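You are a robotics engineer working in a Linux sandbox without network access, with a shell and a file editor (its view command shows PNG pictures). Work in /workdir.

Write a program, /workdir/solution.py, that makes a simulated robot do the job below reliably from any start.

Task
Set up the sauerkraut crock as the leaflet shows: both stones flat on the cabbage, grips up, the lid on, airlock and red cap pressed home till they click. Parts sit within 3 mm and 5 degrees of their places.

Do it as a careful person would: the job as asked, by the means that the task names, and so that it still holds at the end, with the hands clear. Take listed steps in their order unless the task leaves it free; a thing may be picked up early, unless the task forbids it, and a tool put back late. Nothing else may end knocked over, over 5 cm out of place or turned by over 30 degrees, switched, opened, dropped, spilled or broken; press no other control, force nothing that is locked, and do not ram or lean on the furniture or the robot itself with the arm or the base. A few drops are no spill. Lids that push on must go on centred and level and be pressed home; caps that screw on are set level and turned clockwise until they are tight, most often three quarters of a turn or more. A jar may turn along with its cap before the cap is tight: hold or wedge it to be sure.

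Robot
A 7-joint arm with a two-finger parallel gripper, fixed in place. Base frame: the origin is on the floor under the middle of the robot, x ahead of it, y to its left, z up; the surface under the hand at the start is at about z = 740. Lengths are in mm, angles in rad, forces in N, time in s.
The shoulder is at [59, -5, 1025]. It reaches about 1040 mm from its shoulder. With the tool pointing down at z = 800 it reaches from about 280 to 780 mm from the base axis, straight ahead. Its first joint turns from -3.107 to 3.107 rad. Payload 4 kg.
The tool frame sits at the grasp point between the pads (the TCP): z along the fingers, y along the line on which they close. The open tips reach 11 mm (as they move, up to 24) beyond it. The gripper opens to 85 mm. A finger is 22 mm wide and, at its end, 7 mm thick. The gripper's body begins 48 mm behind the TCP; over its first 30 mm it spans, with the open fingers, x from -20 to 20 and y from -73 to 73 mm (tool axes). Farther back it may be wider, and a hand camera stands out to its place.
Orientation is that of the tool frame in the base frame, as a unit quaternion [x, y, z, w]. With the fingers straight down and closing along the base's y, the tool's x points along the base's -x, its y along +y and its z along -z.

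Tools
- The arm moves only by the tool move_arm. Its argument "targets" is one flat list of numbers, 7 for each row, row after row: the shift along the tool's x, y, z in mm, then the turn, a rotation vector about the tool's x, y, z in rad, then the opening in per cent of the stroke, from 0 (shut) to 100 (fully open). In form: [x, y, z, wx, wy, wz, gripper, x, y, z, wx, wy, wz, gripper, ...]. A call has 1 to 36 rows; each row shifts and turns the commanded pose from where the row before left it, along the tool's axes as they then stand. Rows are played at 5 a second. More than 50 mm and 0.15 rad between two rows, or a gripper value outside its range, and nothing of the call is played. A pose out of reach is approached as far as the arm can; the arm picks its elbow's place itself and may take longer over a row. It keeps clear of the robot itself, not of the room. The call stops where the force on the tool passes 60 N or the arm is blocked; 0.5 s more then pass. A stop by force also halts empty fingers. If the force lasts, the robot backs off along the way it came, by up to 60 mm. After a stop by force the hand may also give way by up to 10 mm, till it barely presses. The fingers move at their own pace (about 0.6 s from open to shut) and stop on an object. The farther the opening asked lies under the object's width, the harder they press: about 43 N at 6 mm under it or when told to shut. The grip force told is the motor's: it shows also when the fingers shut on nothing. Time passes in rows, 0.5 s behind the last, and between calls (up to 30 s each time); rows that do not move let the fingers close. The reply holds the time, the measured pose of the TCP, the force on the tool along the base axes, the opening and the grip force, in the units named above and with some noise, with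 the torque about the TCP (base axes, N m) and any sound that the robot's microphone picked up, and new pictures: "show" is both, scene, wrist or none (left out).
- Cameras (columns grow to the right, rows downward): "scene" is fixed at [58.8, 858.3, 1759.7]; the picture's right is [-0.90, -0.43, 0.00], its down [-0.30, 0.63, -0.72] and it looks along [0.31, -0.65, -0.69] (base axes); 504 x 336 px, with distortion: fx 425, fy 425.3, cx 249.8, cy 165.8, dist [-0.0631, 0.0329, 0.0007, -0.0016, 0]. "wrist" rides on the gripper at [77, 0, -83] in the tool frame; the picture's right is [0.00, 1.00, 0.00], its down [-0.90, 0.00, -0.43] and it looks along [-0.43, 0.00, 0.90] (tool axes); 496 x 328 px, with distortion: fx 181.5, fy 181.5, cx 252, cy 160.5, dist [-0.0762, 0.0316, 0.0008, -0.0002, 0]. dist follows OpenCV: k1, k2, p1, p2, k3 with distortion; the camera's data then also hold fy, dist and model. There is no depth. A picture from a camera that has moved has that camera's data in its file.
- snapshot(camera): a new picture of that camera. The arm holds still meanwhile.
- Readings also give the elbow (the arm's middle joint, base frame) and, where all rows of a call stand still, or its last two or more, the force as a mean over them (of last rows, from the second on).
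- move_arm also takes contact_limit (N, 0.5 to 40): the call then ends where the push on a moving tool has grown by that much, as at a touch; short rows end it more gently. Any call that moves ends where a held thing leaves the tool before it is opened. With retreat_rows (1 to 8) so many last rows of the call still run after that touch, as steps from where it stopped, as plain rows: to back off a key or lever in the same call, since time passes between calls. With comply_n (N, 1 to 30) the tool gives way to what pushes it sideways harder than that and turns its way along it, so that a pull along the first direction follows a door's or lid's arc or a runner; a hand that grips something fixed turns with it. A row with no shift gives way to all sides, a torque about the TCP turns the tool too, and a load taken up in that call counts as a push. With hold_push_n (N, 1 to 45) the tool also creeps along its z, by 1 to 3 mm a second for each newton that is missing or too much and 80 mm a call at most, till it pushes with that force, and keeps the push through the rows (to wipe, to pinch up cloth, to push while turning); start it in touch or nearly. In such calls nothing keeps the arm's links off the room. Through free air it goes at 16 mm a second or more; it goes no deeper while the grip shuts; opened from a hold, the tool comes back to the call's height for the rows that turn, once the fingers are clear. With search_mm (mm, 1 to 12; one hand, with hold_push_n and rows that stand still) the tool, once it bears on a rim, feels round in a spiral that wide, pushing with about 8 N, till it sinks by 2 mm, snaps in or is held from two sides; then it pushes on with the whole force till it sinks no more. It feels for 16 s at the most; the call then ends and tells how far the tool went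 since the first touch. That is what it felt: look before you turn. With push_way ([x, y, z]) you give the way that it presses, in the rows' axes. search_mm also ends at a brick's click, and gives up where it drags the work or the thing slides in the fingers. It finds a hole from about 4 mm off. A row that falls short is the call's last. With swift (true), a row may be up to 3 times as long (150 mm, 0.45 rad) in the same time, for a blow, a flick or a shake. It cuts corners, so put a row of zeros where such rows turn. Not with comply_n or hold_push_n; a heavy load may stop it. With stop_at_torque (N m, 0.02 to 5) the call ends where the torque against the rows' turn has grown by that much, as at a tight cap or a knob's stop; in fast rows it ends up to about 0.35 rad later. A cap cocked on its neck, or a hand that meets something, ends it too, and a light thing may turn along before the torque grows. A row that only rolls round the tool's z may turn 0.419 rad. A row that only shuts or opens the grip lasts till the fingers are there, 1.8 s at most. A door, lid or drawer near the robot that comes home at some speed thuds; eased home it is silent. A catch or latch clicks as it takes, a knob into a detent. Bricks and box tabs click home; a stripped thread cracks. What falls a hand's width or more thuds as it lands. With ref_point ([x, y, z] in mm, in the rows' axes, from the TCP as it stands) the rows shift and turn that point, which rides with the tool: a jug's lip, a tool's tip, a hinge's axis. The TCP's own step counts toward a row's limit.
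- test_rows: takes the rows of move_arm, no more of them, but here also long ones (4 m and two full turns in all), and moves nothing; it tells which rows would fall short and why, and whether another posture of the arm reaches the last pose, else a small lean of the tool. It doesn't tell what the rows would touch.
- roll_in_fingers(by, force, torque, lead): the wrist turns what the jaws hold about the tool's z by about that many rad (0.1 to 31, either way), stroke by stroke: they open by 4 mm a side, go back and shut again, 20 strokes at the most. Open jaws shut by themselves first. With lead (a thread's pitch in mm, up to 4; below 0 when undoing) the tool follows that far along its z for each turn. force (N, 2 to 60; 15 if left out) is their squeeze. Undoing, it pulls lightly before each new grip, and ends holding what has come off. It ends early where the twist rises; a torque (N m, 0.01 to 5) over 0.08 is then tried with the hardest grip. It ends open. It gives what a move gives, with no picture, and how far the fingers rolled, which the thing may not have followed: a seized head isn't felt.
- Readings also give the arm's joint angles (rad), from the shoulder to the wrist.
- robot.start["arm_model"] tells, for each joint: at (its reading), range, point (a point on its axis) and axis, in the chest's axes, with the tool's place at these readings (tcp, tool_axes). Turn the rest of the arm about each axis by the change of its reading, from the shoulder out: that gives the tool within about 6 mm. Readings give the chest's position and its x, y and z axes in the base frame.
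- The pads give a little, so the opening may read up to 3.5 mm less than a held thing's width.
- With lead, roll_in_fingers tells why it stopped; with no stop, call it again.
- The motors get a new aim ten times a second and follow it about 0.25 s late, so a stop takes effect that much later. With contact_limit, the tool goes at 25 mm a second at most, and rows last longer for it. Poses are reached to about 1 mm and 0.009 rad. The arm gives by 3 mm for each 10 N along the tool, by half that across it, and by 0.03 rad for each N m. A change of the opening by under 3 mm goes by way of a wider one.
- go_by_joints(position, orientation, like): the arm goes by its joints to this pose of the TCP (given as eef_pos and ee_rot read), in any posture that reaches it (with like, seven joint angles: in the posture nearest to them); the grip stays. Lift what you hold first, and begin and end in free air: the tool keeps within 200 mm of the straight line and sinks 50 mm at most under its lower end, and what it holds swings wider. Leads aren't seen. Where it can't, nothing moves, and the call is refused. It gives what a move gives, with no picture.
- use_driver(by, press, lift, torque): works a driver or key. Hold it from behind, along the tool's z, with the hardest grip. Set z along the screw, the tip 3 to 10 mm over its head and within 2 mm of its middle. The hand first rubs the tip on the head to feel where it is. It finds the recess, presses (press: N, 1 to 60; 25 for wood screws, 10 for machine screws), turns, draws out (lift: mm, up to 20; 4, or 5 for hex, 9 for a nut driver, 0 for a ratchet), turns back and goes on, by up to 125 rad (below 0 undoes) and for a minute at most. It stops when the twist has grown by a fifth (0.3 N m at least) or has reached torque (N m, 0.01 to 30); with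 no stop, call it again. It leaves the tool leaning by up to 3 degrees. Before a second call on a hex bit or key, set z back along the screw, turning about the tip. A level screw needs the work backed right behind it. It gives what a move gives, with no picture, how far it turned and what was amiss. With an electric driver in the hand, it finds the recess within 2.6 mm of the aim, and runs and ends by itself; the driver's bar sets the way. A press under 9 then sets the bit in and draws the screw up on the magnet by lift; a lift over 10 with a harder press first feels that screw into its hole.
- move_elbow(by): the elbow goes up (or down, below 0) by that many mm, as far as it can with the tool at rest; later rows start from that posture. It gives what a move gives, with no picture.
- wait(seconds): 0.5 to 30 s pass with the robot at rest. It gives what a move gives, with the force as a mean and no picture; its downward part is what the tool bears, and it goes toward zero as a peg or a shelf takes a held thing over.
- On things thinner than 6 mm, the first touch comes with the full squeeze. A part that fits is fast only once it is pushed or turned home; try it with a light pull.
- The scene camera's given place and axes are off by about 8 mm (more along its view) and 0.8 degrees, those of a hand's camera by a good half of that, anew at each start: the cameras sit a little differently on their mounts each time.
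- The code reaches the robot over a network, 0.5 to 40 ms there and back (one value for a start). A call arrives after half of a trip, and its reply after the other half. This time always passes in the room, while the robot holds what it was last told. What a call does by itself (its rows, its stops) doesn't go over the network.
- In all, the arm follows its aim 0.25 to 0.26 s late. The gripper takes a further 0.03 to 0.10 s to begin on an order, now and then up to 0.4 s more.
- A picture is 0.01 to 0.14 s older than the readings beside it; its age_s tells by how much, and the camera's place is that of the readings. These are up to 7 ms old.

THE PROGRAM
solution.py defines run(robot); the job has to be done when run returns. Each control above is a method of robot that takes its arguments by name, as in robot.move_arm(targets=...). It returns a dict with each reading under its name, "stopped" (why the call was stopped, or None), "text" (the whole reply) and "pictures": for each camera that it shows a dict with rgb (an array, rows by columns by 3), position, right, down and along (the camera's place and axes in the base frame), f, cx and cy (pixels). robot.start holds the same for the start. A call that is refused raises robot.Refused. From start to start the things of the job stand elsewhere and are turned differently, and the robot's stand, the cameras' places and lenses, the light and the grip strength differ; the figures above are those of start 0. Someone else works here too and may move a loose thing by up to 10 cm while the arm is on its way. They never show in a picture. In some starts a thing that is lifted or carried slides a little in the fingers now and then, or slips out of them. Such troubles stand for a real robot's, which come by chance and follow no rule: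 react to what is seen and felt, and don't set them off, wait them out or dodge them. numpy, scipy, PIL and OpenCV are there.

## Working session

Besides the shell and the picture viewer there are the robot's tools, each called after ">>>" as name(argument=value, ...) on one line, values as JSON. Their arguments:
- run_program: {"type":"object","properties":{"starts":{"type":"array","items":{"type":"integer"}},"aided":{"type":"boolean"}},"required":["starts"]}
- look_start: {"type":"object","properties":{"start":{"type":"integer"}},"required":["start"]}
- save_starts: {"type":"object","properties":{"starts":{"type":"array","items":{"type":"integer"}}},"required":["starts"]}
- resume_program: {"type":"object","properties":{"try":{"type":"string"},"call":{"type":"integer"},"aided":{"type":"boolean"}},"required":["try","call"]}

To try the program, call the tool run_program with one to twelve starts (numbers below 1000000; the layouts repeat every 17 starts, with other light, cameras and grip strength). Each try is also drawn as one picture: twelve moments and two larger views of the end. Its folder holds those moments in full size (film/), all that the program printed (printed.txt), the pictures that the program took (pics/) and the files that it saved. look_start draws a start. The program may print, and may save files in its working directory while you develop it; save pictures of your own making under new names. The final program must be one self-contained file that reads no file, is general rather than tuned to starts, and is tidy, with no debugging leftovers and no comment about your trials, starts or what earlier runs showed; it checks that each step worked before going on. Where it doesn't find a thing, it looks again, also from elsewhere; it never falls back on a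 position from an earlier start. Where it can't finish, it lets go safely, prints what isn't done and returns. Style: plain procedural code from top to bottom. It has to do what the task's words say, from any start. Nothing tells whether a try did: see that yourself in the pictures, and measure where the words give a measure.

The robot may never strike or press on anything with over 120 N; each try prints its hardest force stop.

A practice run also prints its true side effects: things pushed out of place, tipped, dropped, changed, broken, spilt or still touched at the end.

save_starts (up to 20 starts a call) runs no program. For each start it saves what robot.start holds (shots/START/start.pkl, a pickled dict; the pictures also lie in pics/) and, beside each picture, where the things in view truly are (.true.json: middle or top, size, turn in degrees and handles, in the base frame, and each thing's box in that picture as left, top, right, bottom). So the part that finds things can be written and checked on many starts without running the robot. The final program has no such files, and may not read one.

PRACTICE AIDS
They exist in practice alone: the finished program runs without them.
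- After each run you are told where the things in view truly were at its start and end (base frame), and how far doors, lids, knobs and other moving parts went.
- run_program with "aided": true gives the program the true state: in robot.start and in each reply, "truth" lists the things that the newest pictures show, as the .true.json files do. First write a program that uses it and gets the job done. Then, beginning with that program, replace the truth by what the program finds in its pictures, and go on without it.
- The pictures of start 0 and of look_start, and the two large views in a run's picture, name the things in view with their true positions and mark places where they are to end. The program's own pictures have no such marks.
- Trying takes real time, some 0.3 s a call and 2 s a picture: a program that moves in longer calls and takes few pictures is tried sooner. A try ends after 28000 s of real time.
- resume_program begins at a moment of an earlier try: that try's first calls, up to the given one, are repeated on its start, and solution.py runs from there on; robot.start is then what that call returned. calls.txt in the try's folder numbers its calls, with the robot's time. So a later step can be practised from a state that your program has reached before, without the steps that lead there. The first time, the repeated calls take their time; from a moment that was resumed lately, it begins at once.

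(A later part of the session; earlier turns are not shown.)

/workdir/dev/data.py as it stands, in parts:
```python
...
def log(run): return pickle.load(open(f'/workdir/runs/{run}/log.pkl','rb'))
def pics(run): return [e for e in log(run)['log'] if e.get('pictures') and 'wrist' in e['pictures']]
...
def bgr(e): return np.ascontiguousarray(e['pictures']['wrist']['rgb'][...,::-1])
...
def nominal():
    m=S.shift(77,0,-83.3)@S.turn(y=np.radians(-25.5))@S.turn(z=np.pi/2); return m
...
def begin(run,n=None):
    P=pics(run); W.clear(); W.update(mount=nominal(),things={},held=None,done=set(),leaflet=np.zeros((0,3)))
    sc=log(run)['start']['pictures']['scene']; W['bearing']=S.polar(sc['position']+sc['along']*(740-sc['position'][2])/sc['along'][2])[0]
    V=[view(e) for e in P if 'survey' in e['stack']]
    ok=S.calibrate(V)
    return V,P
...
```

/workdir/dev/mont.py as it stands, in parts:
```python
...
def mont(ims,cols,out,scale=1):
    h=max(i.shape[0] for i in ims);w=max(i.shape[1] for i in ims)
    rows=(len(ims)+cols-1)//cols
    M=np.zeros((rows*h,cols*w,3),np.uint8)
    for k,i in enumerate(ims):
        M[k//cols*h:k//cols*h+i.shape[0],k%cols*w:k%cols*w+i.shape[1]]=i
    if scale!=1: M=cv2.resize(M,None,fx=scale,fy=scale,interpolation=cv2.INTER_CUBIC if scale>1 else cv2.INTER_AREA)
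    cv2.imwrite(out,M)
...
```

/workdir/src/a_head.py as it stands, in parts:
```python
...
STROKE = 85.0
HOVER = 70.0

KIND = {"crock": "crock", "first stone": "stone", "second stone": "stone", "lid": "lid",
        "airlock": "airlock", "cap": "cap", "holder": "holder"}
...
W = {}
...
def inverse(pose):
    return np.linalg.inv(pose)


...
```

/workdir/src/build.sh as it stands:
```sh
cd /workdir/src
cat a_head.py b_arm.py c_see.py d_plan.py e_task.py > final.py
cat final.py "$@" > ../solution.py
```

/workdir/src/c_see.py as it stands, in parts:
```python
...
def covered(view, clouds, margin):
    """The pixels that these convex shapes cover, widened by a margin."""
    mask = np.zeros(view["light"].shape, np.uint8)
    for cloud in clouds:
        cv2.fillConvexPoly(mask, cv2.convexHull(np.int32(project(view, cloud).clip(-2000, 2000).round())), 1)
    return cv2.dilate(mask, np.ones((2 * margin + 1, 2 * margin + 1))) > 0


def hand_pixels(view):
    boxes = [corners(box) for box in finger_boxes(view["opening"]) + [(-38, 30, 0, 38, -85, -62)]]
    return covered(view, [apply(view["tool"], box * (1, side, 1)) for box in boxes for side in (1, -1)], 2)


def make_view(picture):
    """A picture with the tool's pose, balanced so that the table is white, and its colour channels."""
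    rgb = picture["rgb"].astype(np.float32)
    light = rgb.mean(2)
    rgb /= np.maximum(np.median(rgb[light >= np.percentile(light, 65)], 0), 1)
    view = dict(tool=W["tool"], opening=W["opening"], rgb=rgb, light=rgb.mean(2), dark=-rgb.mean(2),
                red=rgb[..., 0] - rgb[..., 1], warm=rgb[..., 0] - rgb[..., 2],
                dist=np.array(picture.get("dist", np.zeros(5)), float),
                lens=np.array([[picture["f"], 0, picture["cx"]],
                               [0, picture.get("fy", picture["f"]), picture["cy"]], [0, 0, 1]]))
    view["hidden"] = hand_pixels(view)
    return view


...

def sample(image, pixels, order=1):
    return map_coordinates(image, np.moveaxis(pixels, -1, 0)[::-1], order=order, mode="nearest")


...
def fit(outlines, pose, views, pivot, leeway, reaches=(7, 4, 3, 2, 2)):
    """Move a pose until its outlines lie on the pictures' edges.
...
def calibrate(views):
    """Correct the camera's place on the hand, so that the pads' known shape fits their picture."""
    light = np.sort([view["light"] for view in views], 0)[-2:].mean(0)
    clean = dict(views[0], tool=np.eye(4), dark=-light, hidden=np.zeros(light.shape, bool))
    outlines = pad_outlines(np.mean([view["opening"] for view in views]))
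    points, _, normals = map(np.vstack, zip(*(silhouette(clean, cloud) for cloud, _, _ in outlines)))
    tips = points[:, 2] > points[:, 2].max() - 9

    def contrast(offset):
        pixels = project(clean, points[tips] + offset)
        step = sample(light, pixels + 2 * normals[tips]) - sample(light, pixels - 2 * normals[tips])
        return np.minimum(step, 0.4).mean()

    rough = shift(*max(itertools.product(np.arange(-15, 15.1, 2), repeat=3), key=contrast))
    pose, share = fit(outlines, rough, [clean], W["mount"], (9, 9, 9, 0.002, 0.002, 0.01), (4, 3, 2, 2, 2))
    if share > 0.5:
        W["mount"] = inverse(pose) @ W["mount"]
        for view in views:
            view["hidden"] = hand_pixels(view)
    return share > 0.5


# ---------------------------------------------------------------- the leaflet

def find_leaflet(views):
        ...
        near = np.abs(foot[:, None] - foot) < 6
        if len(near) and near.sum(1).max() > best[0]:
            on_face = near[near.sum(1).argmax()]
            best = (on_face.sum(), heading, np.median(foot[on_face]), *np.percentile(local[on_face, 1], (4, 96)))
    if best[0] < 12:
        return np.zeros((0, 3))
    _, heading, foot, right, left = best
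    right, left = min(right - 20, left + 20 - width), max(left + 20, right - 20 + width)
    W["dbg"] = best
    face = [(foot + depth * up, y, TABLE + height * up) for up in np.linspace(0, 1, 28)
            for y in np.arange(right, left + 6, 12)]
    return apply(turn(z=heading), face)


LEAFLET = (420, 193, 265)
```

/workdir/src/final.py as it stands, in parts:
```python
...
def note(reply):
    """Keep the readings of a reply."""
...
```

```bash
cd /workdir; cat src/e_task.py; cat src/shim_log.py src/shim_truth.py src/shim_survey.py; cat dev/data.py
```

```text
# ---------------------------------------------------------------- finding things

def overlook(bearing, radius=540.0, z=1060.0):
    """A picture straight down on the table from this place, or None where the hand can't go."""
    if travel(within_reach(tool_pose(from_polar(bearing, radius, z), bearing, 0.5))):
        return look()
    return None


def survey():
    """Look over the table where the scene camera points, and find everything."""
    scene = W["robot"].start["pictures"]["scene"]
    aim = scene["position"] + scene["along"] * (TABLE - scene["position"][2]) / scene["along"][2]
    W["bearing"] = bearing = polar(aim)[0]
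    fingers(STROKE)
    rise(max(1090 - W["aim"][2, 3], 1))
    go_by_joints(tool_pose(from_polar(bearing, 480, 1090), bearing, 0.3))
    views = [overlook(bearing + side) for side in (-0.64, -0.32, 0, 0.32, 0.64)]
    views = [view for view in views if view]
    find_things(views)


def search(name):
    return False


# ---------------------------------------------------------------- picking up

def approach(name):
    """Put the open fingers round a part, following it if it gets moved. Returns the grip or None."""
    for _ in range(7):
        grip = choose_grip(name)
        if grip is None:
            return None
        W["things"][name] = grip["like"]
        W["width"] = grip["width"]
        fingers(grip["opening"])
        if not travel(raised(grip["like"] @ grip["pose"], HOVER)):
            continue
        if not relocate(name, look()):
            if not search(name):
                return None
            continue
        distance, angle = apart(W["things"][name] @ grip["pose"], grip["like"] @ grip["pose"])
        if distance > 12 or angle > 0.15:
            continue
        tool = W["things"][name] @ grip["pose"]
        play([raised(tool, HOVER - 15)])
        feel(tool, 5)
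        if abs(W["tool"][2, 3] - tool[2, 3]) < 3 and relocate(name, look(), 10):
            distance, angle = apart(W["things"][name] @ grip["pose"], W["tool"])
            if distance < 3.5 and angle < 0.1:
                return grip
        rise(HOVER)
        if not relocate(name, look()) and not search(name):
            return None
    return None


def pick(name):
    """Take a part and lift it. Returns the grip, or None where the hand is still empty."""
    grip = approach(name)
    if grip is None:
        return None
    slack = inverse(W["tool"]) @ W["things"][name] @ grip["pose"]
    W["in hand"] = shift(slack[0, 3], 0, slack[2, 3]) @ turn(y=rotvec(slack)[1]) @ inverse(grip["pose"])
    fingers(0)
    if abs(W["opening"] - grip["width"]) < 4:
        W["held"] = name
        W["done"].discard(name)
        rise(HOVER)
        if holding():
            return grip
    let_go(grip["opening"])
    return None


def let_go(opening):
    """Open the fingers and lift them clear."""
    if W["held"] and holding():
        W["things"][W["held"]] = W["tool"] @ W["in hand"]
    W["held"] = None
    fingers(opening)
    rise(HOVER)


def lay_down(pose):
    """Put the held part on the table at this pose."""
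    tool = pose @ inverse(W["in hand"])
    if travel(raised(tool, 45)):
        check_hand(look())
        tool = pose @ inverse(W["in hand"])
        play([raised(tool, 20)])
        feel(raised(tool, -5), 3, 2)
    let_go(W["width"] + 20)


# ---------------------------------------------------------------- putting in place

def seat_tool(name, heading):
    return seat_pose(name, heading) @ inverse(W["in hand"])


def line_up(name):
    """Hover with the held part, measuring it and its seat. Returns the tool pose that seats it."""
    below = SEAT[name][0]
    back, height = {"stone": (0, 80), "lid": (65, 60), "airlock": (0, 45), "cap": (45, 35)}[KIND[name]]
    for _ in range(5):
        angles = seat_headings(name)
        heading = angles[np.argmin(seat_prices(name, inverse(W["in hand"]), W["width"], angles))]
        goal = seat_tool(name, heading)
        way = heading_of(goal)
        if not travel(shift(-back * np.cos(way), -back * np.sin(way), height) @ goal) or not holding():
            return None
        view = look()
        check_hand(view)
        if not relocate(below, view):
            if not search(below):
                return None
            continue
        distance, angle = apart(goal, seat_tool(name, heading))
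        if distance < 8 and angle < 0.08:
            return seat_tool(name, heading)
    return None


def press(goal, force):
    """Push the held part down, then take the load off again."""
    feel(raised(goal, -force), force, 1)
    play([raised(W["aim"], W["tool"][2, 3] - W["aim"][2, 3])])


def insert(name):
    """Lower the held part into its place and press it home; tells whether it got there."""
    entry, force, step, slack = {"stone": (58, 4, 3, 2.5), "lid": (22, 5, 2, 2.5),
                                 "airlock": (28, 3, 1.2, 6), "cap": (16, 2.5, 0.8, 4)}[KIND[name]]
    for attempt in range(7):
        goal = line_up(name)
        if goal is None:
            return False
        play([raised(goal, W["aim"][2, 3] - goal[2, 3]), raised(goal, entry)], 15)
        clicks = W["clicks"]
        feel(raised(goal, -5), force, step)
        print(name, "stopped at", (W["tool"] - goal)[:3, 3], W["force"])
        if not holding():
            return False
        if W["tool"][2, 3] - goal[2, 3] < slack:
            if name == "lid":
                press(goal, 10)
            if name not in ("airlock", "cap"):
                return True
            for push in (12, 20, 30):
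                press(goal, push)
                if W["clicks"] > clicks:
                    return True
        rise(entry)
    return False


def in_place(name):
    if not relocate(name, look()):
        return False
    pose = W["things"][name]
    goal = seat_pose(name, seat_headings(name)[0])
    distance, angle = apart(pose, goal)
    print(name, "off by", distance, angle)
    return distance < 2.7 and (angle < 0.06 or KIND[name] != "stone")


def set_in_place(name):
    """Get one part into its place, starting over wherever a step fails."""
    for _ in range(6):
        grip = pick(name)
        if grip and "detour" in grip:
            lay_down(grip["detour"])
        elif grip:
            seated = insert(name)
            if seated or not holding():
                let_go(W["width"] + (11 if KIND[name] == "stone" else 26))
            else:
                spot = free_spots(name)[0]
                lay_down(resting(name, *spot, polar(spot)[0]))
            if seated and in_place(name):
                W["done"].add(name)
                return True
    return False


def run(robot):
    W.update({"robot": robot, "things": {}, "leaflet": np.zeros((0, 3)), "held": None, "done": set(),
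              "clicks": 0, "asked": STROKE})
    note(robot.start)
    W["aim"] = W["tool"]
    survey()
    choose_split()
    for name in SEAT:
        if not set_in_place(name):
            print("Not done:", name)
            break
    overlook(W["bearing"], 480)


# ================= development shim
import pickle, time, traceback, types
np.set_printoptions(precision=1, suppress=True, linewidth=200)
LOG = []
_run = run
def run(robot):
    import inspect
    def wrapcall(fn):
        def call(**kw):
            r = getattr(robot, fn)(**kw)
            stack = [f.function for f in inspect.stack(0)[1:8]]
            e = {k: v for k, v in r.items() if k not in ('chest axes', 'chest position')}
            e.update(fn=fn, stack=stack, state=dict(things=dict(W.get('things', {})), held=W.get('held'), inhand=W.get('in hand'), done=set(W.get('done', ())), asked=W.get('asked'), mount=W.get('mount')), kw={k: v for k, v in kw.items() if k != 'targets'})
            LOG.append(e)
            heard = [l for l in r['text'].splitlines() if 'heard' in l or 'short' in l]
            if heard or (r['stopped'] and 'as was asked' not in r['stopped']):
                print('  !', len(LOG), r['time_s'], stack[:4], heard, str(r['stopped'])[:150], np.array(r['eef_pos']), r['opening'])
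            return r
        return call
    proxy = types.SimpleNamespace(start=robot.start, Refused=robot.Refused, **{f: wrapcall(f) for f in ('move_arm', 'snapshot', 'go_by_joints', 'wait')})
    t0 = time.process_time()
    try:
        _run(proxy)
    except Exception:
        print(traceback.format_exc()[-900:])
    finally:
        print('END done', sorted(W['done']), 't', LOG[-1]['time_s'], 'calls', len(LOG), 'pics', sum(bool(e.get('pictures')) for e in LOG), 'cpu %.0f' % (time.process_time() - t0))
        pickle.dump(dict(start=robot.start, log=LOG, leaflet=W['leaflet']), open('log.pkl', 'wb'))

TRUE = {"crock": "stoneware crock", "stone": "weighting stone", "lid": "crock lid", "airlock": "airlock", "cap": "red airlock cap", "holder": "airlock holder"}
def true_pose(name, t, old=None):
    c = np.array(t['centre']); yaw = np.radians(t['yaw']); k = KIND[name]
    if k == 'airlock' and t['tilt'] > 45: return resting(name, c[0], c[1], yaw + np.pi / 2)
    if k in ('lid', 'cap', 'crock', 'airlock'): yaw = 0 if old is None or abs(old[2, 2]) < .5 else np.arctan2(old[1, 0], old[0, 0])
    return shift(*c) @ turn(z=yaw) @ shift(*-np.reshape(BOUNDS[k], (3, 2)).mean(1))
def find_things(views):
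    T = [t for v in views for t in v['reply']['truth']]
    for name in KIND:
        for t in T:
            if t['name'] == TRUE[KIND[name]]:
                p = true_pose(name, t)
                if name != 'second stone' or apart(p, W['things']['first stone'])[0] > 20: W['things'][name] = p
    for t in T:
        if t['name'] == 'leaflet':
            P = np.array([(x, -96 + 193 * s, -133 + 265 * s) for x in np.linspace(-210, 210, 29) for s in np.linspace(0, 1, 23)])
            W['leaflet'] = apply(shift(*t['centre']) @ turn(z=np.radians(t['yaw'])), P)
    print('found', list(W['things']), len(W['leaflet']))
    W['work area'] = cv2.convexHull(np.float32([middle(n, p)[:2] for n, p in W['things'].items()]))
def relocate(name, view, reach=130):
    old = W['things'][name]
    P = [true_pose(name, t, old) for t in view['reply']['truth'] if t['name'] == TRUE[KIND[name]]]
    if not P: print('not in view', name); return True
    p = min(P, key=lambda p: np.linalg.norm(middle(name, p) - middle(name, old)))
    d = np.linalg.norm(middle(name, p) - middle(name, old))
    if d > 6: print('  moved', name, middle(name, old), middle(name, p))
    W['things'][name] = p
    return True
def check_hand(view):
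    name = W['held']; pose = W['tool'] @ W['in hand']; c = middle(name, pose)
    P = [t for t in view['reply']['truth'] if t['name'] == TRUE[KIND[name]]]
    if P:
        t = min(P, key=lambda t: np.linalg.norm(t['centre'] - c)); d = t['centre'] - c
        print('  in hand', name, W['tool'][:3, :3].T @ d, 'tilt', t['tilt'], 'op', W['opening'])
        W['in hand'] = inverse(W['tool']) @ shift(*d) @ pose
_choose = choose_grip
def choose_grip(name):
    t0 = time.process_time(); g = _choose(name)
    if g:
        tool = g['like'] @ g['pose']
        print(name, 'grip: rel %.0f lean %.0f w %.0f op %.0f' % (np.degrees(wrap(heading_of(tool) - polar(tool[:3, 3])[0])), np.degrees(np.arccos(-tool[2, 2].clip(-1, 1))), g['width'], g['opening']), 'detour' in g and middle(name, g['detour']), 'cpu %.1f' % (time.process_time() - t0))
    else: print(name, 'NO GRIP')
    return g

def _run(robot):
    W.update({"robot": robot, "things": {}, "leaflet": np.zeros((0, 3)), "held": None, "done": set(), "clicks": 0, "asked": STROKE})
    note(robot.start); W["aim"] = W["tool"]
    survey()
    print(np.array([e['joint angles'] for e in LOG if e.get('pictures')])[:, 2])
import sys,glob,pickle,numpy as np,cv2,json
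sys.path.insert(0,'/workdir/dev')
from mont import mont
from fake import loadsol
np.set_printoptions(precision=1,suppress=True,linewidth=200)
def log(run): return pickle.load(open(f'/workdir/runs/{run}/log.pkl','rb'))
def pics(run): return [e for e in log(run)['log'] if e.get('pictures') and 'wrist' in e['pictures']]
SURVEYS=[f'015_start{s}' for s in (0,1,4,5,6,7,8,9,10,11,12,13)]+[f'016_start{s}' for s in (14,15,16)]+['013_start2','013_start3']
def bgr(e): return np.ascontiguousarray(e['pictures']['wrist']['rgb'][...,::-1])
import os,subprocess
subprocess.run('sh /workdir/src/build.sh shim_log.py shim_truth.py; cp /workdir/solution.py /tmp/aided.py; cp /workdir/src/final.py /tmp/final.py',shell=True) if not os.environ.get('NOBUILD') else 0
S=loadsol('/tmp/final.py'); W=S.W; A=loadsol('/tmp/aided.py')
def nominal():
    m=S.shift(77,0,-83.3)@S.turn(y=np.radians(-25.5))@S.turn(z=np.pi/2); return m
def view(e):
    W['clicks']=0; S.note(e); v=S.make_view(e['pictures']['wrist']); v['e']=e; return v
def begin(run,n=None):
    P=pics(run); W.clear(); W.update(mount=nominal(),things={},held=None,done=set(),leaflet=np.zeros((0,3)))
    sc=log(run)['start']['pictures']['scene']; W['bearing']=S.polar(sc['position']+sc['along']*(740-sc['position'][2])/sc['along'][2])[0]
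    V=[view(e) for e in P if 'survey' in e['stack']]
    ok=S.calibrate(V)
    return V,P
def mounterr():
    d=S.inverse(nominal())@W['mount']; return np.r_[d[:3,3],np.degrees(S.rotvec(d))]
def show(v,clouds,centre=None,half=70,sc=3,gamma=.8,pts=None):
    c=S.project(v,np.array([centre],float))[0].astype(int)
    M=np.array([[sc,0,(half-c[0])*sc],[0,sc,(half-c[1])*sc]],float)
    im=cv2.warpAffine(np.clip(np.maximum(v['rgb'],0)**gamma*210,0,255).astype(np.uint8)[...,::-1].copy(),M,(int(2*half*sc),int(2*half*sc)),flags=cv2.INTER_CUBIC)
    for P in clouds:
        px=S.silhouette(v,P)[1][::2]
        for u,ok in zip(px*sc+M[:,2],S.in_sight(v,px,v['hidden'])): cv2.circle(im,(int(u[0]*16),int(u[1]*16)),12,(0,255,0) if ok else (255,0,255),-1,cv2.LINE_AA,4)
    return im
```

View /workdir/start0/pics/000_scene.png

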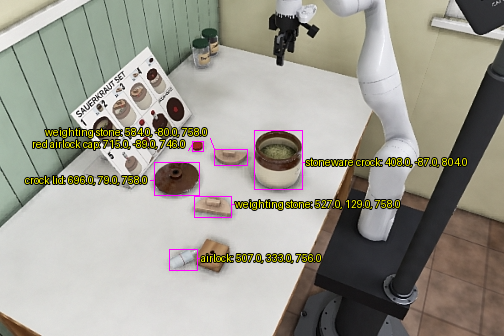

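```bash
cd /workdir; cat dev/mont.py dev/fake.py dev/t3.py; ls runs | tail -30; ls shots | head -30; cat > dev/t4.py <<'E'
from data import *
import sys
ims=[]
for run in ['015_start0','015_start8']:
    P=[e for e in pics(run) if 'survey' in e['stack']]
    ims+=[bgr(e) for e in P[:5]]+[np.ascontiguousarray(cv2.resize(log(run)['start']['pictures']['scene']['rgb'][...,::-1],(496,328)))]
cv2.imwrite('/workdir/viz/a.png',np.vstack([np.hstack(ims[i:i+3]) for i in range(0,12,3)]))
E
cd dev; python t4.py
```

```text
import cv2,numpy as np,sys
def mont(ims,cols,out,scale=1):
    h=max(i.shape[0] for i in ims);w=max(i.shape[1] for i in ims)
    rows=(len(ims)+cols-1)//cols
    M=np.zeros((rows*h,cols*w,3),np.uint8)
    for k,i in enumerate(ims):
        M[k//cols*h:k//cols*h+i.shape[0],k%cols*w:k%cols*w+i.shape[1]]=i
    if scale!=1: M=cv2.resize(M,None,fx=scale,fy=scale,interpolation=cv2.INTER_CUBIC if scale>1 else cv2.INTER_AREA)
    cv2.imwrite(out,M)
if __name__=='__main__':
    out,cols,scale=sys.argv[1],int(sys.argv[2]),float(sys.argv[3])
    mont([cv2.imread(f) for f in sys.argv[4:]],cols,out,scale)
# kinematic stand-in for the robot, to test the planner without the simulator
import sys,json,pickle,types,numpy as np,importlib.util
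from scipy.spatial.transform import Rotation as Ro
def loadsol(path='/workdir/solution.py'):
    sp=importlib.util.spec_from_file_location('sol',path); S=importlib.util.module_from_spec(sp); sp.loader.exec_module(S); return S
from data import *
np.set_printoptions(precision=2)
C={}
def things(V):
    A.W.update(things={}); 
    import io,contextlib
    with contextlib.redirect_stdout(io.StringIO()): A.find_things([dict(reply=v['e']) for v in V])
    return dict(A.W['things'])
if __name__=='__main__':
  for run in SURVEYS:
    V,P=begin(run); T=things(V)
    spots={'cabbage':('crock',S.ring(15,78,8)),'rim':('crock',S.ring(68,127,16)),'stone':('first stone',[(40,15,17),(-40,15,17),(0,46,17),(0,8,17),(25,40,17),(0,25,36)]),'lid':('lid',S.ring(50,17,12)),'cap':('cap',S.ring(8,13,6)),'holder':('holder',S.ring(22,32,8)),'air':('airlock',[(10,0,35),(10,0,70),(10,6,40),(10,-6,65)])}
    for k,(n,p) in spots.items():
        Pw=S.apply(T[n],p); v=min(V,key=lambda v:np.linalg.norm(v['tool'][:2,3]-Pw[0,:2])); px=S.project(v,Pw); ok=S.in_sight(v,px,v['hidden'])
        if ok.sum()>2:
            rgb=np.median([S.sample(v['rgb'][...,c],px[ok]) for c in range(3)],1); L=rgb.mean(); C.setdefault(k,[]).append([L,(rgb[0]-rgb[1])/L,(rgb[1]-rgb[2])/L])
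  for k,c in C.items(): c=np.array(c); print(k,len(c),'L,rg,gb min',c.min(0),'med',np.median(c,0),'max',c.max(0))
  ims=[]
  for run in ('015_start0','015_start8','015_start10'):
    V,P=begin(run); v=V[3]; L=v['light']+.05
    ims+=[np.uint8(np.clip(x,0,255))[...,None].repeat(3,2) for x in (v['light']*200,128+v['red']/L*300,128+(v['warm']-v['red'])/L*400)]
  mont(ims,3,'viz/a.png')
002_start1
003_start4
004_start1
005_start7
006_start9
007_start3
008_start3
009_start3
010_start3
011_start3
012_start2
012_start3
013_start2
013_start3
014_start16
015_start0
015_start1
015_start10
015_start11
015_start12
015_start13
015_start4
015_start5
015_start6
015_start7
015_start8
015_start9
016_start14
016_start15
016_start16
0
1
10
11
12
13
14
15
16
2
3
4
5
6
7
8
9
```

View /workdir/viz/a.png

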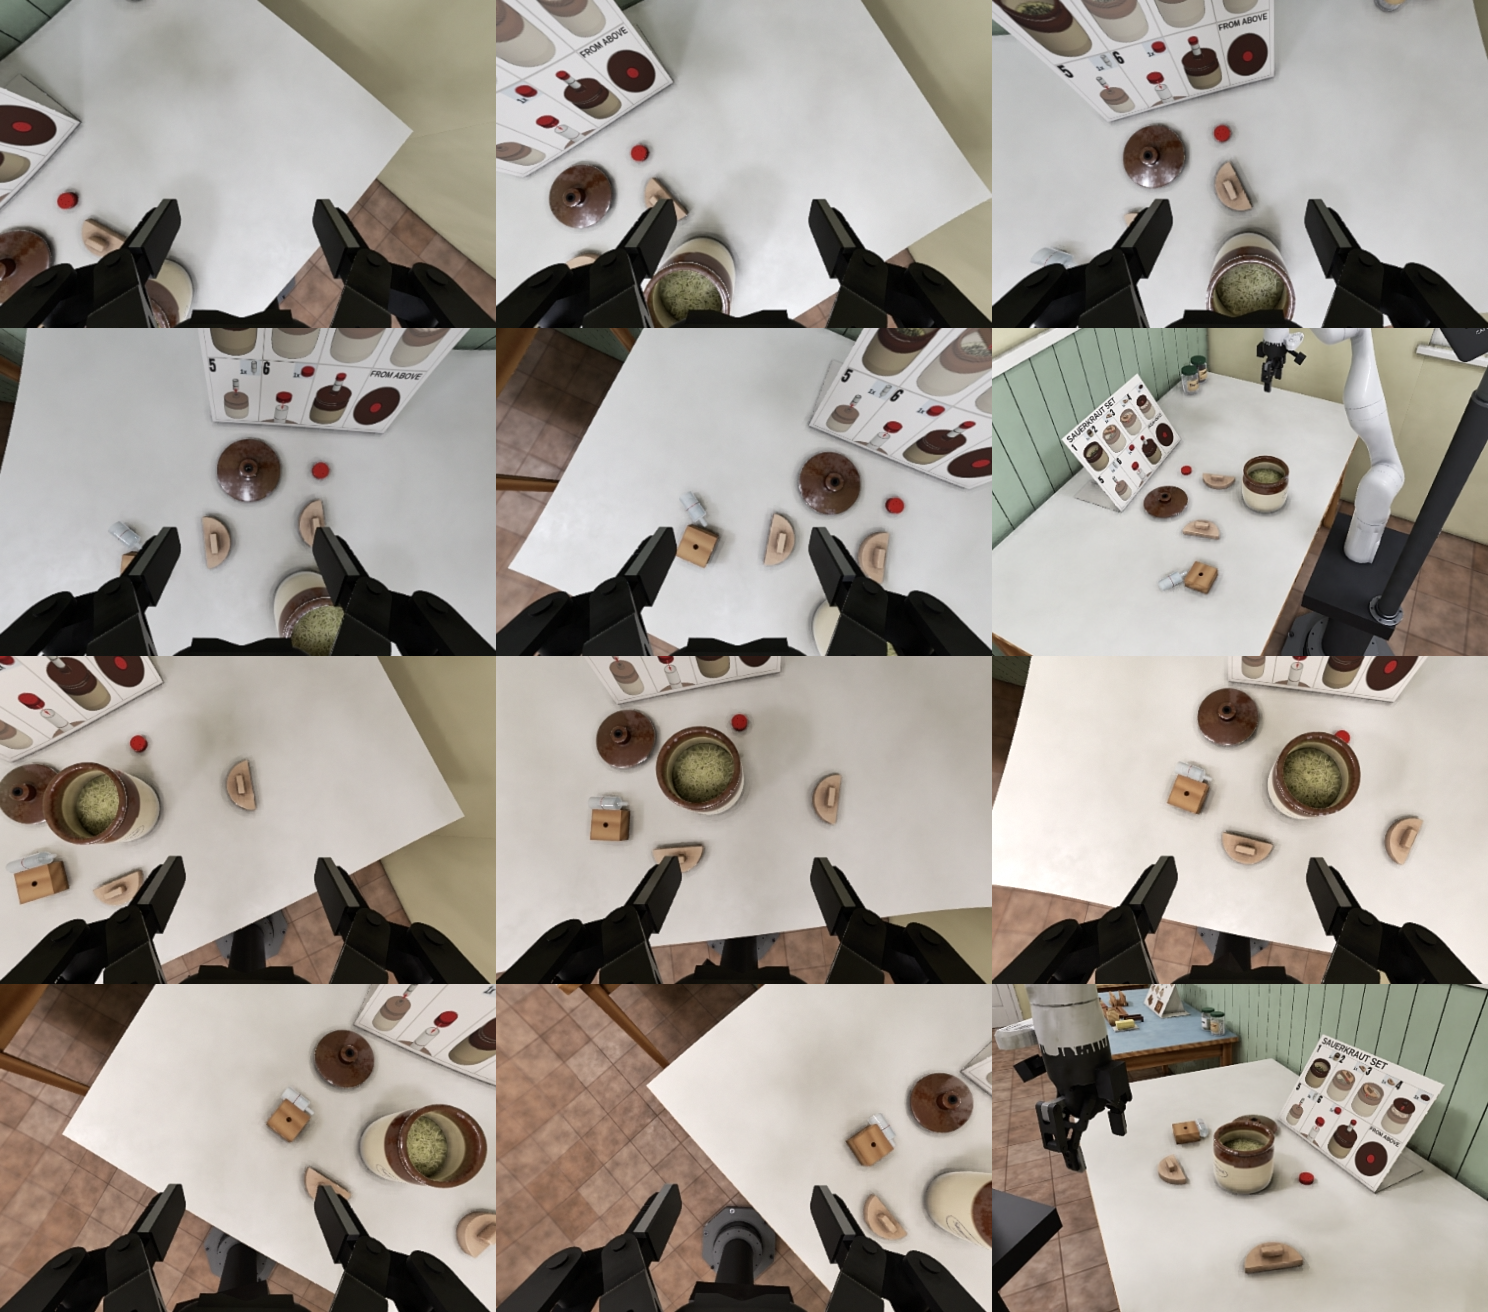

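```bash
cd /workdir/dev; cat > t4.py <<'E'
from data import *
ims=[]
P=[e for e in pics('013_start2') if 'survey' not in e['stack']]
for e in P:
    im=bgr(e).copy(); cv2.putText(im,str([s for s in e['stack'][1:3]])+str(e['state']['held']),(3,14),0,.5,(255,0,0),1); ims.append(im)
    rgb=e['pictures']['wrist']['rgb'].astype(float); l=rgb.mean(2); w=np.median(rgb[l>=np.percentile(l,65)],0); print(w, (w/w.mean()).round(3).tolist())
mont(ims,4,'/workdir/viz/a.png')
E
python t4.py
```

```text
[224. 219. 214.] [1.023, 1.0, 0.977]
[230. 226. 221.] [1.019, 1.001, 0.979]
[224. 220. 214.] [1.021, 1.003, 0.976]
[218. 214. 209.] [1.02, 1.002, 0.978]
[240. 235. 229.] [1.023, 1.001, 0.976]
[251. 246. 240.] [1.022, 1.001, 0.977]
[244. 240. 234.] [1.019, 1.003, 0.978]
[235. 231. 225.] [1.02, 1.003, 0.977]
[221. 216. 210.] [1.025, 1.002, 0.974]
[223. 219. 213.] [1.021, 1.003, 0.976]
[219. 215. 210.] [1.02, 1.002, 0.978]
[223. 219. 213.] [1.021, 1.003, 0.976]
[233. 229. 223.] [1.02, 1.003, 0.977]
[229. 225. 220.] [1.019, 1.001, 0.979]
[231. 227. 223.] [1.018, 1.0, 0.982]
[219. 215. 209.] [1.022, 1.003, 0.975]
[214. 210. 204.] [1.022, 1.003, 0.975]
[229. 223. 213.] [1.033, 1.006, 0.961]
[230. 223. 213.] [1.036, 1.005, 0.959]
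[224. 220. 214.] [1.021, 1.003, 0.976]
```

View /workdir/viz/a.png

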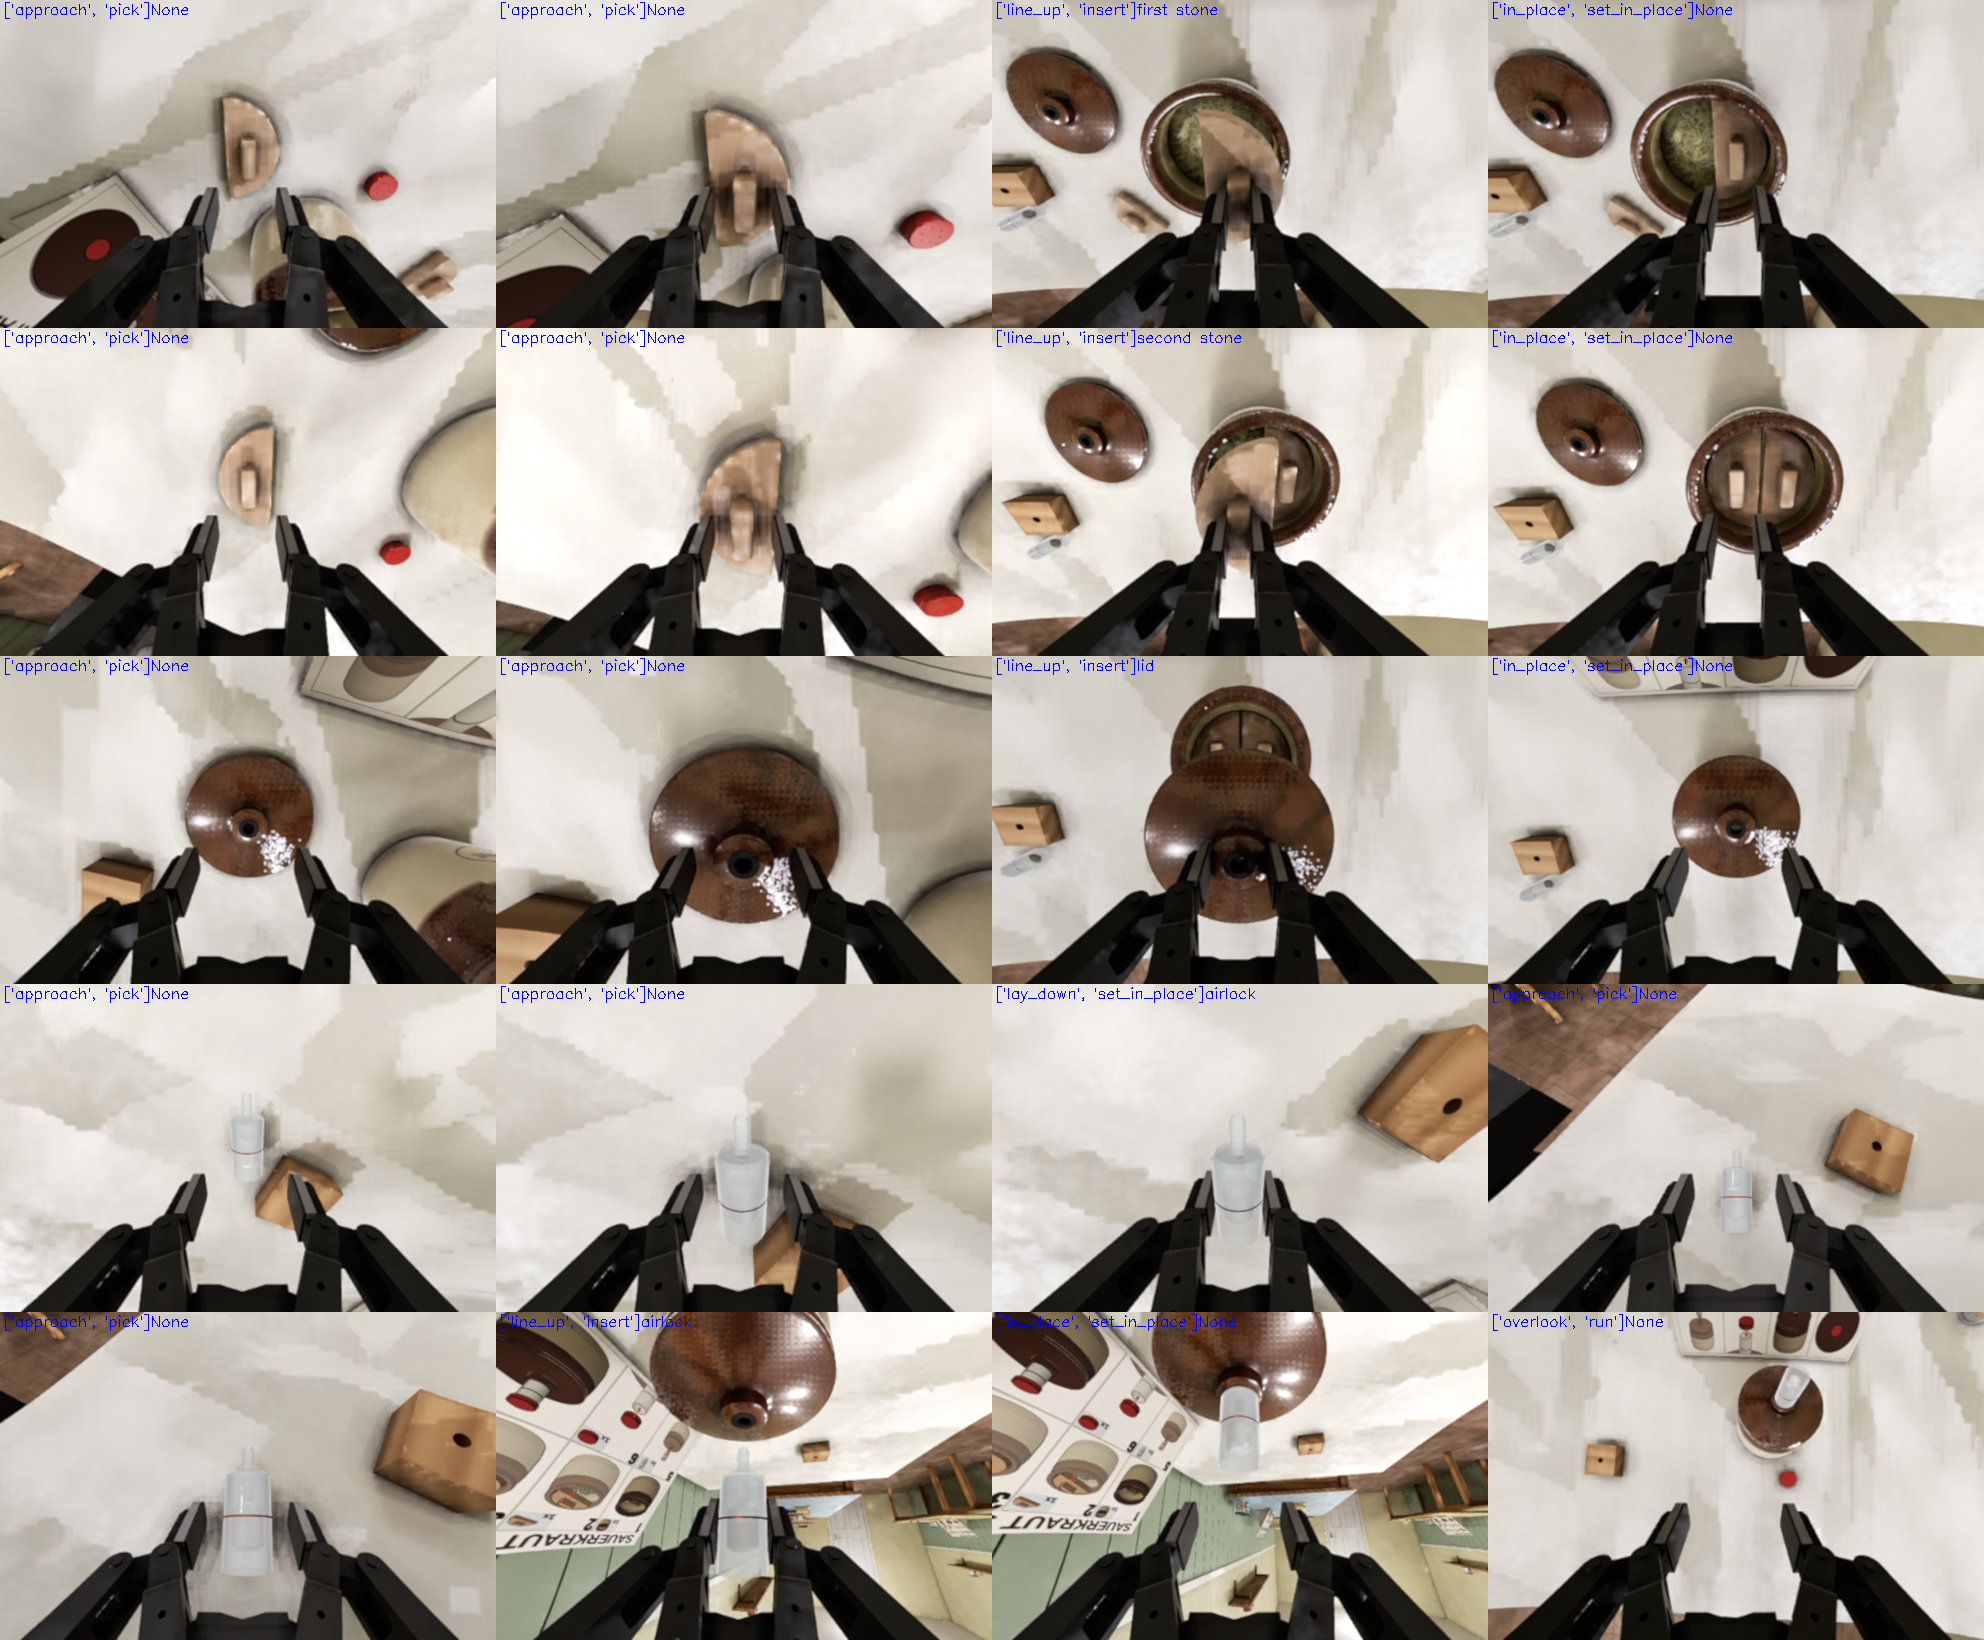

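```bash
cd /workdir
python - <<'E'
import re
p='/workdir/src/c_see.py'; s=open(p).read()
a=s.index('def make_view(picture):'); b=s.index('def sample(image')
s=s[:a]+'''def between(image, low, high, soft):
    return np.clip(np.minimum(image - low, high - image) / soft + 0.5, 0, 1)


def table_colour(rgb):
    light = rgb.mean(2)
    return np.maximum(np.median(rgb[light >= np.percentile(light, 65)], 0), 1)


def develop(view):
    """Balance a picture so that the table is white, and add its colour channels and colour classes."""
    rgb = view["rgb"] / (W["tint"] * table_colour(view["rgb"]).mean())
    light, red, warm = rgb.mean(2), rgb[..., 0] - rgb[..., 1], rgb[..., 0] - rgb[..., 2]
    view.update(light=light, dark=-light, red=red, warm=warm, cool=-warm, hidden=hand_pixels(view))
    red, warm = red / (light + 0.02), warm / (light + 0.02)
    view["is red"] = between(red, 0.8, 9, 0.3)
    view["is brown"] = between(red, 0.2, 0.9, 0.15) * between(light, -1, 0.45, 0.15)
    view["is tan"] = between(red, 0.07, 0.5, 0.06) * between(light, 0.33, 9, 0.12)
    view["is clear"] = between(warm, -0.3, -0.025, 0.04) * between(light, 0.45, 1.1, 0.1)
    view["is white"] = between(warm, -0.2, 0.2, 0.05) * between(light, 0.5, 9, 0.1)
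    return view


def look():
    """A picture from the hand, with the pose and the opening at which it was taken."""
    reply = note(W["robot"].move_arm(targets=[0.0] * 6 + [100 * W["asked"] / STROKE], show="wrist"))
    return make_view(reply["pictures"]["wrist"])


def make_view(picture):
    lens = [[picture["f"], 0, picture["cx"]], [0, picture.get("fy", picture["f"]), picture["cy"]], [0, 0, 1]]
    return develop(dict(tool=W["tool"], opening=W["opening"], rgb=np.float32(picture["rgb"]), lens=np.array(lens),
                        dist=np.array(picture.get("dist", np.zeros(5)), float)))


'''+s[b:]
s=s.replace('mask = np.zeros(view["light"].shape, np.uint8)','mask = np.zeros(view["rgb"].shape[:2], np.uint8)')
s=s.replace('''    if share > 0.5:
        W["mount"] = inverse(pose) @ W["mount"]
        for view in views:
            view["hidden"] = hand_pixels(view)
    return share > 0.5
''','''    if share > 0.5:
        W["mount"] = inverse(pose) @ W["mount"]
    tint = np.median([table_colour(view["rgb"]) / table_colour(view["rgb"]).mean() for view in views], 0)
    W["tint"] = tint / tint.mean()
    for view in views:
        develop(view)
    return share > 0.5
''').replace('"""Correct the camera\'s place on the hand, so that the pads\' known shape fits their picture."""','"""Measure the camera\'s tint, and its place on the hand from where it shows the pads."""')
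s=s.replace('    W["dbg"] = best\n','').replace('\n\nLEAFLET = (420, 193, 265)\n','')
open(p,'w').write(s)
p='/workdir/src/a_head.py'; s=open(p).read()
s=s.replace('HOVER = 70.0\n','HOVER = 70.0\nLEAFLET = (420, 193, 265)\n')
open(p,'w').write(s)
p='/workdir/src/build.sh'; s=open(p).read()
s=s.replace('c_see.py','c_see.py c2_find.py')
open(p,'w').write(s)
p='/workdir/dev/data.py'; s=open(p).read()
s=s.replace("W.update(mount=nominal(),","W.update(mount=nominal(),tint=np.ones(3),").replace("np.maximum(v['rgb'],0)**gamma*210","(v['rgb']/255)**gamma*255")
open(p,'w').write(s)
E
tail -5 src/c_see.py; echo > src/c2_find.py
cd dev; cat > t4.py <<'E'
from data import *
ims=[]
for run,k in (('015_start0',4),('015_start8',3),('015_start10',2),('013_start2',2),('016_start15',2)):
    V,P=begin(run); v=V[k]
    ims+=[bgr(v['e']), np.uint8(255*np.dstack([v['is clear'],v['is tan'],v['is red']])), np.uint8(255*np.dstack([v['is white']*.5,v['hidden']*.3,v['is brown']]))]
mont(ims,3,'/workdir/viz/a.png')
E
python t4.py
```

```text
    _, heading, foot, right, left = best
    right, left = min(right - 20, left + 20 - width), max(left + 20, right - 20 + width)
    face = [(foot + depth * up, y, TABLE + height * up) for up in np.linspace(0, 1, 28)
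            for y in np.arange(right, left + 6, 12)]
    return apply(turn(z=heading), face)
```

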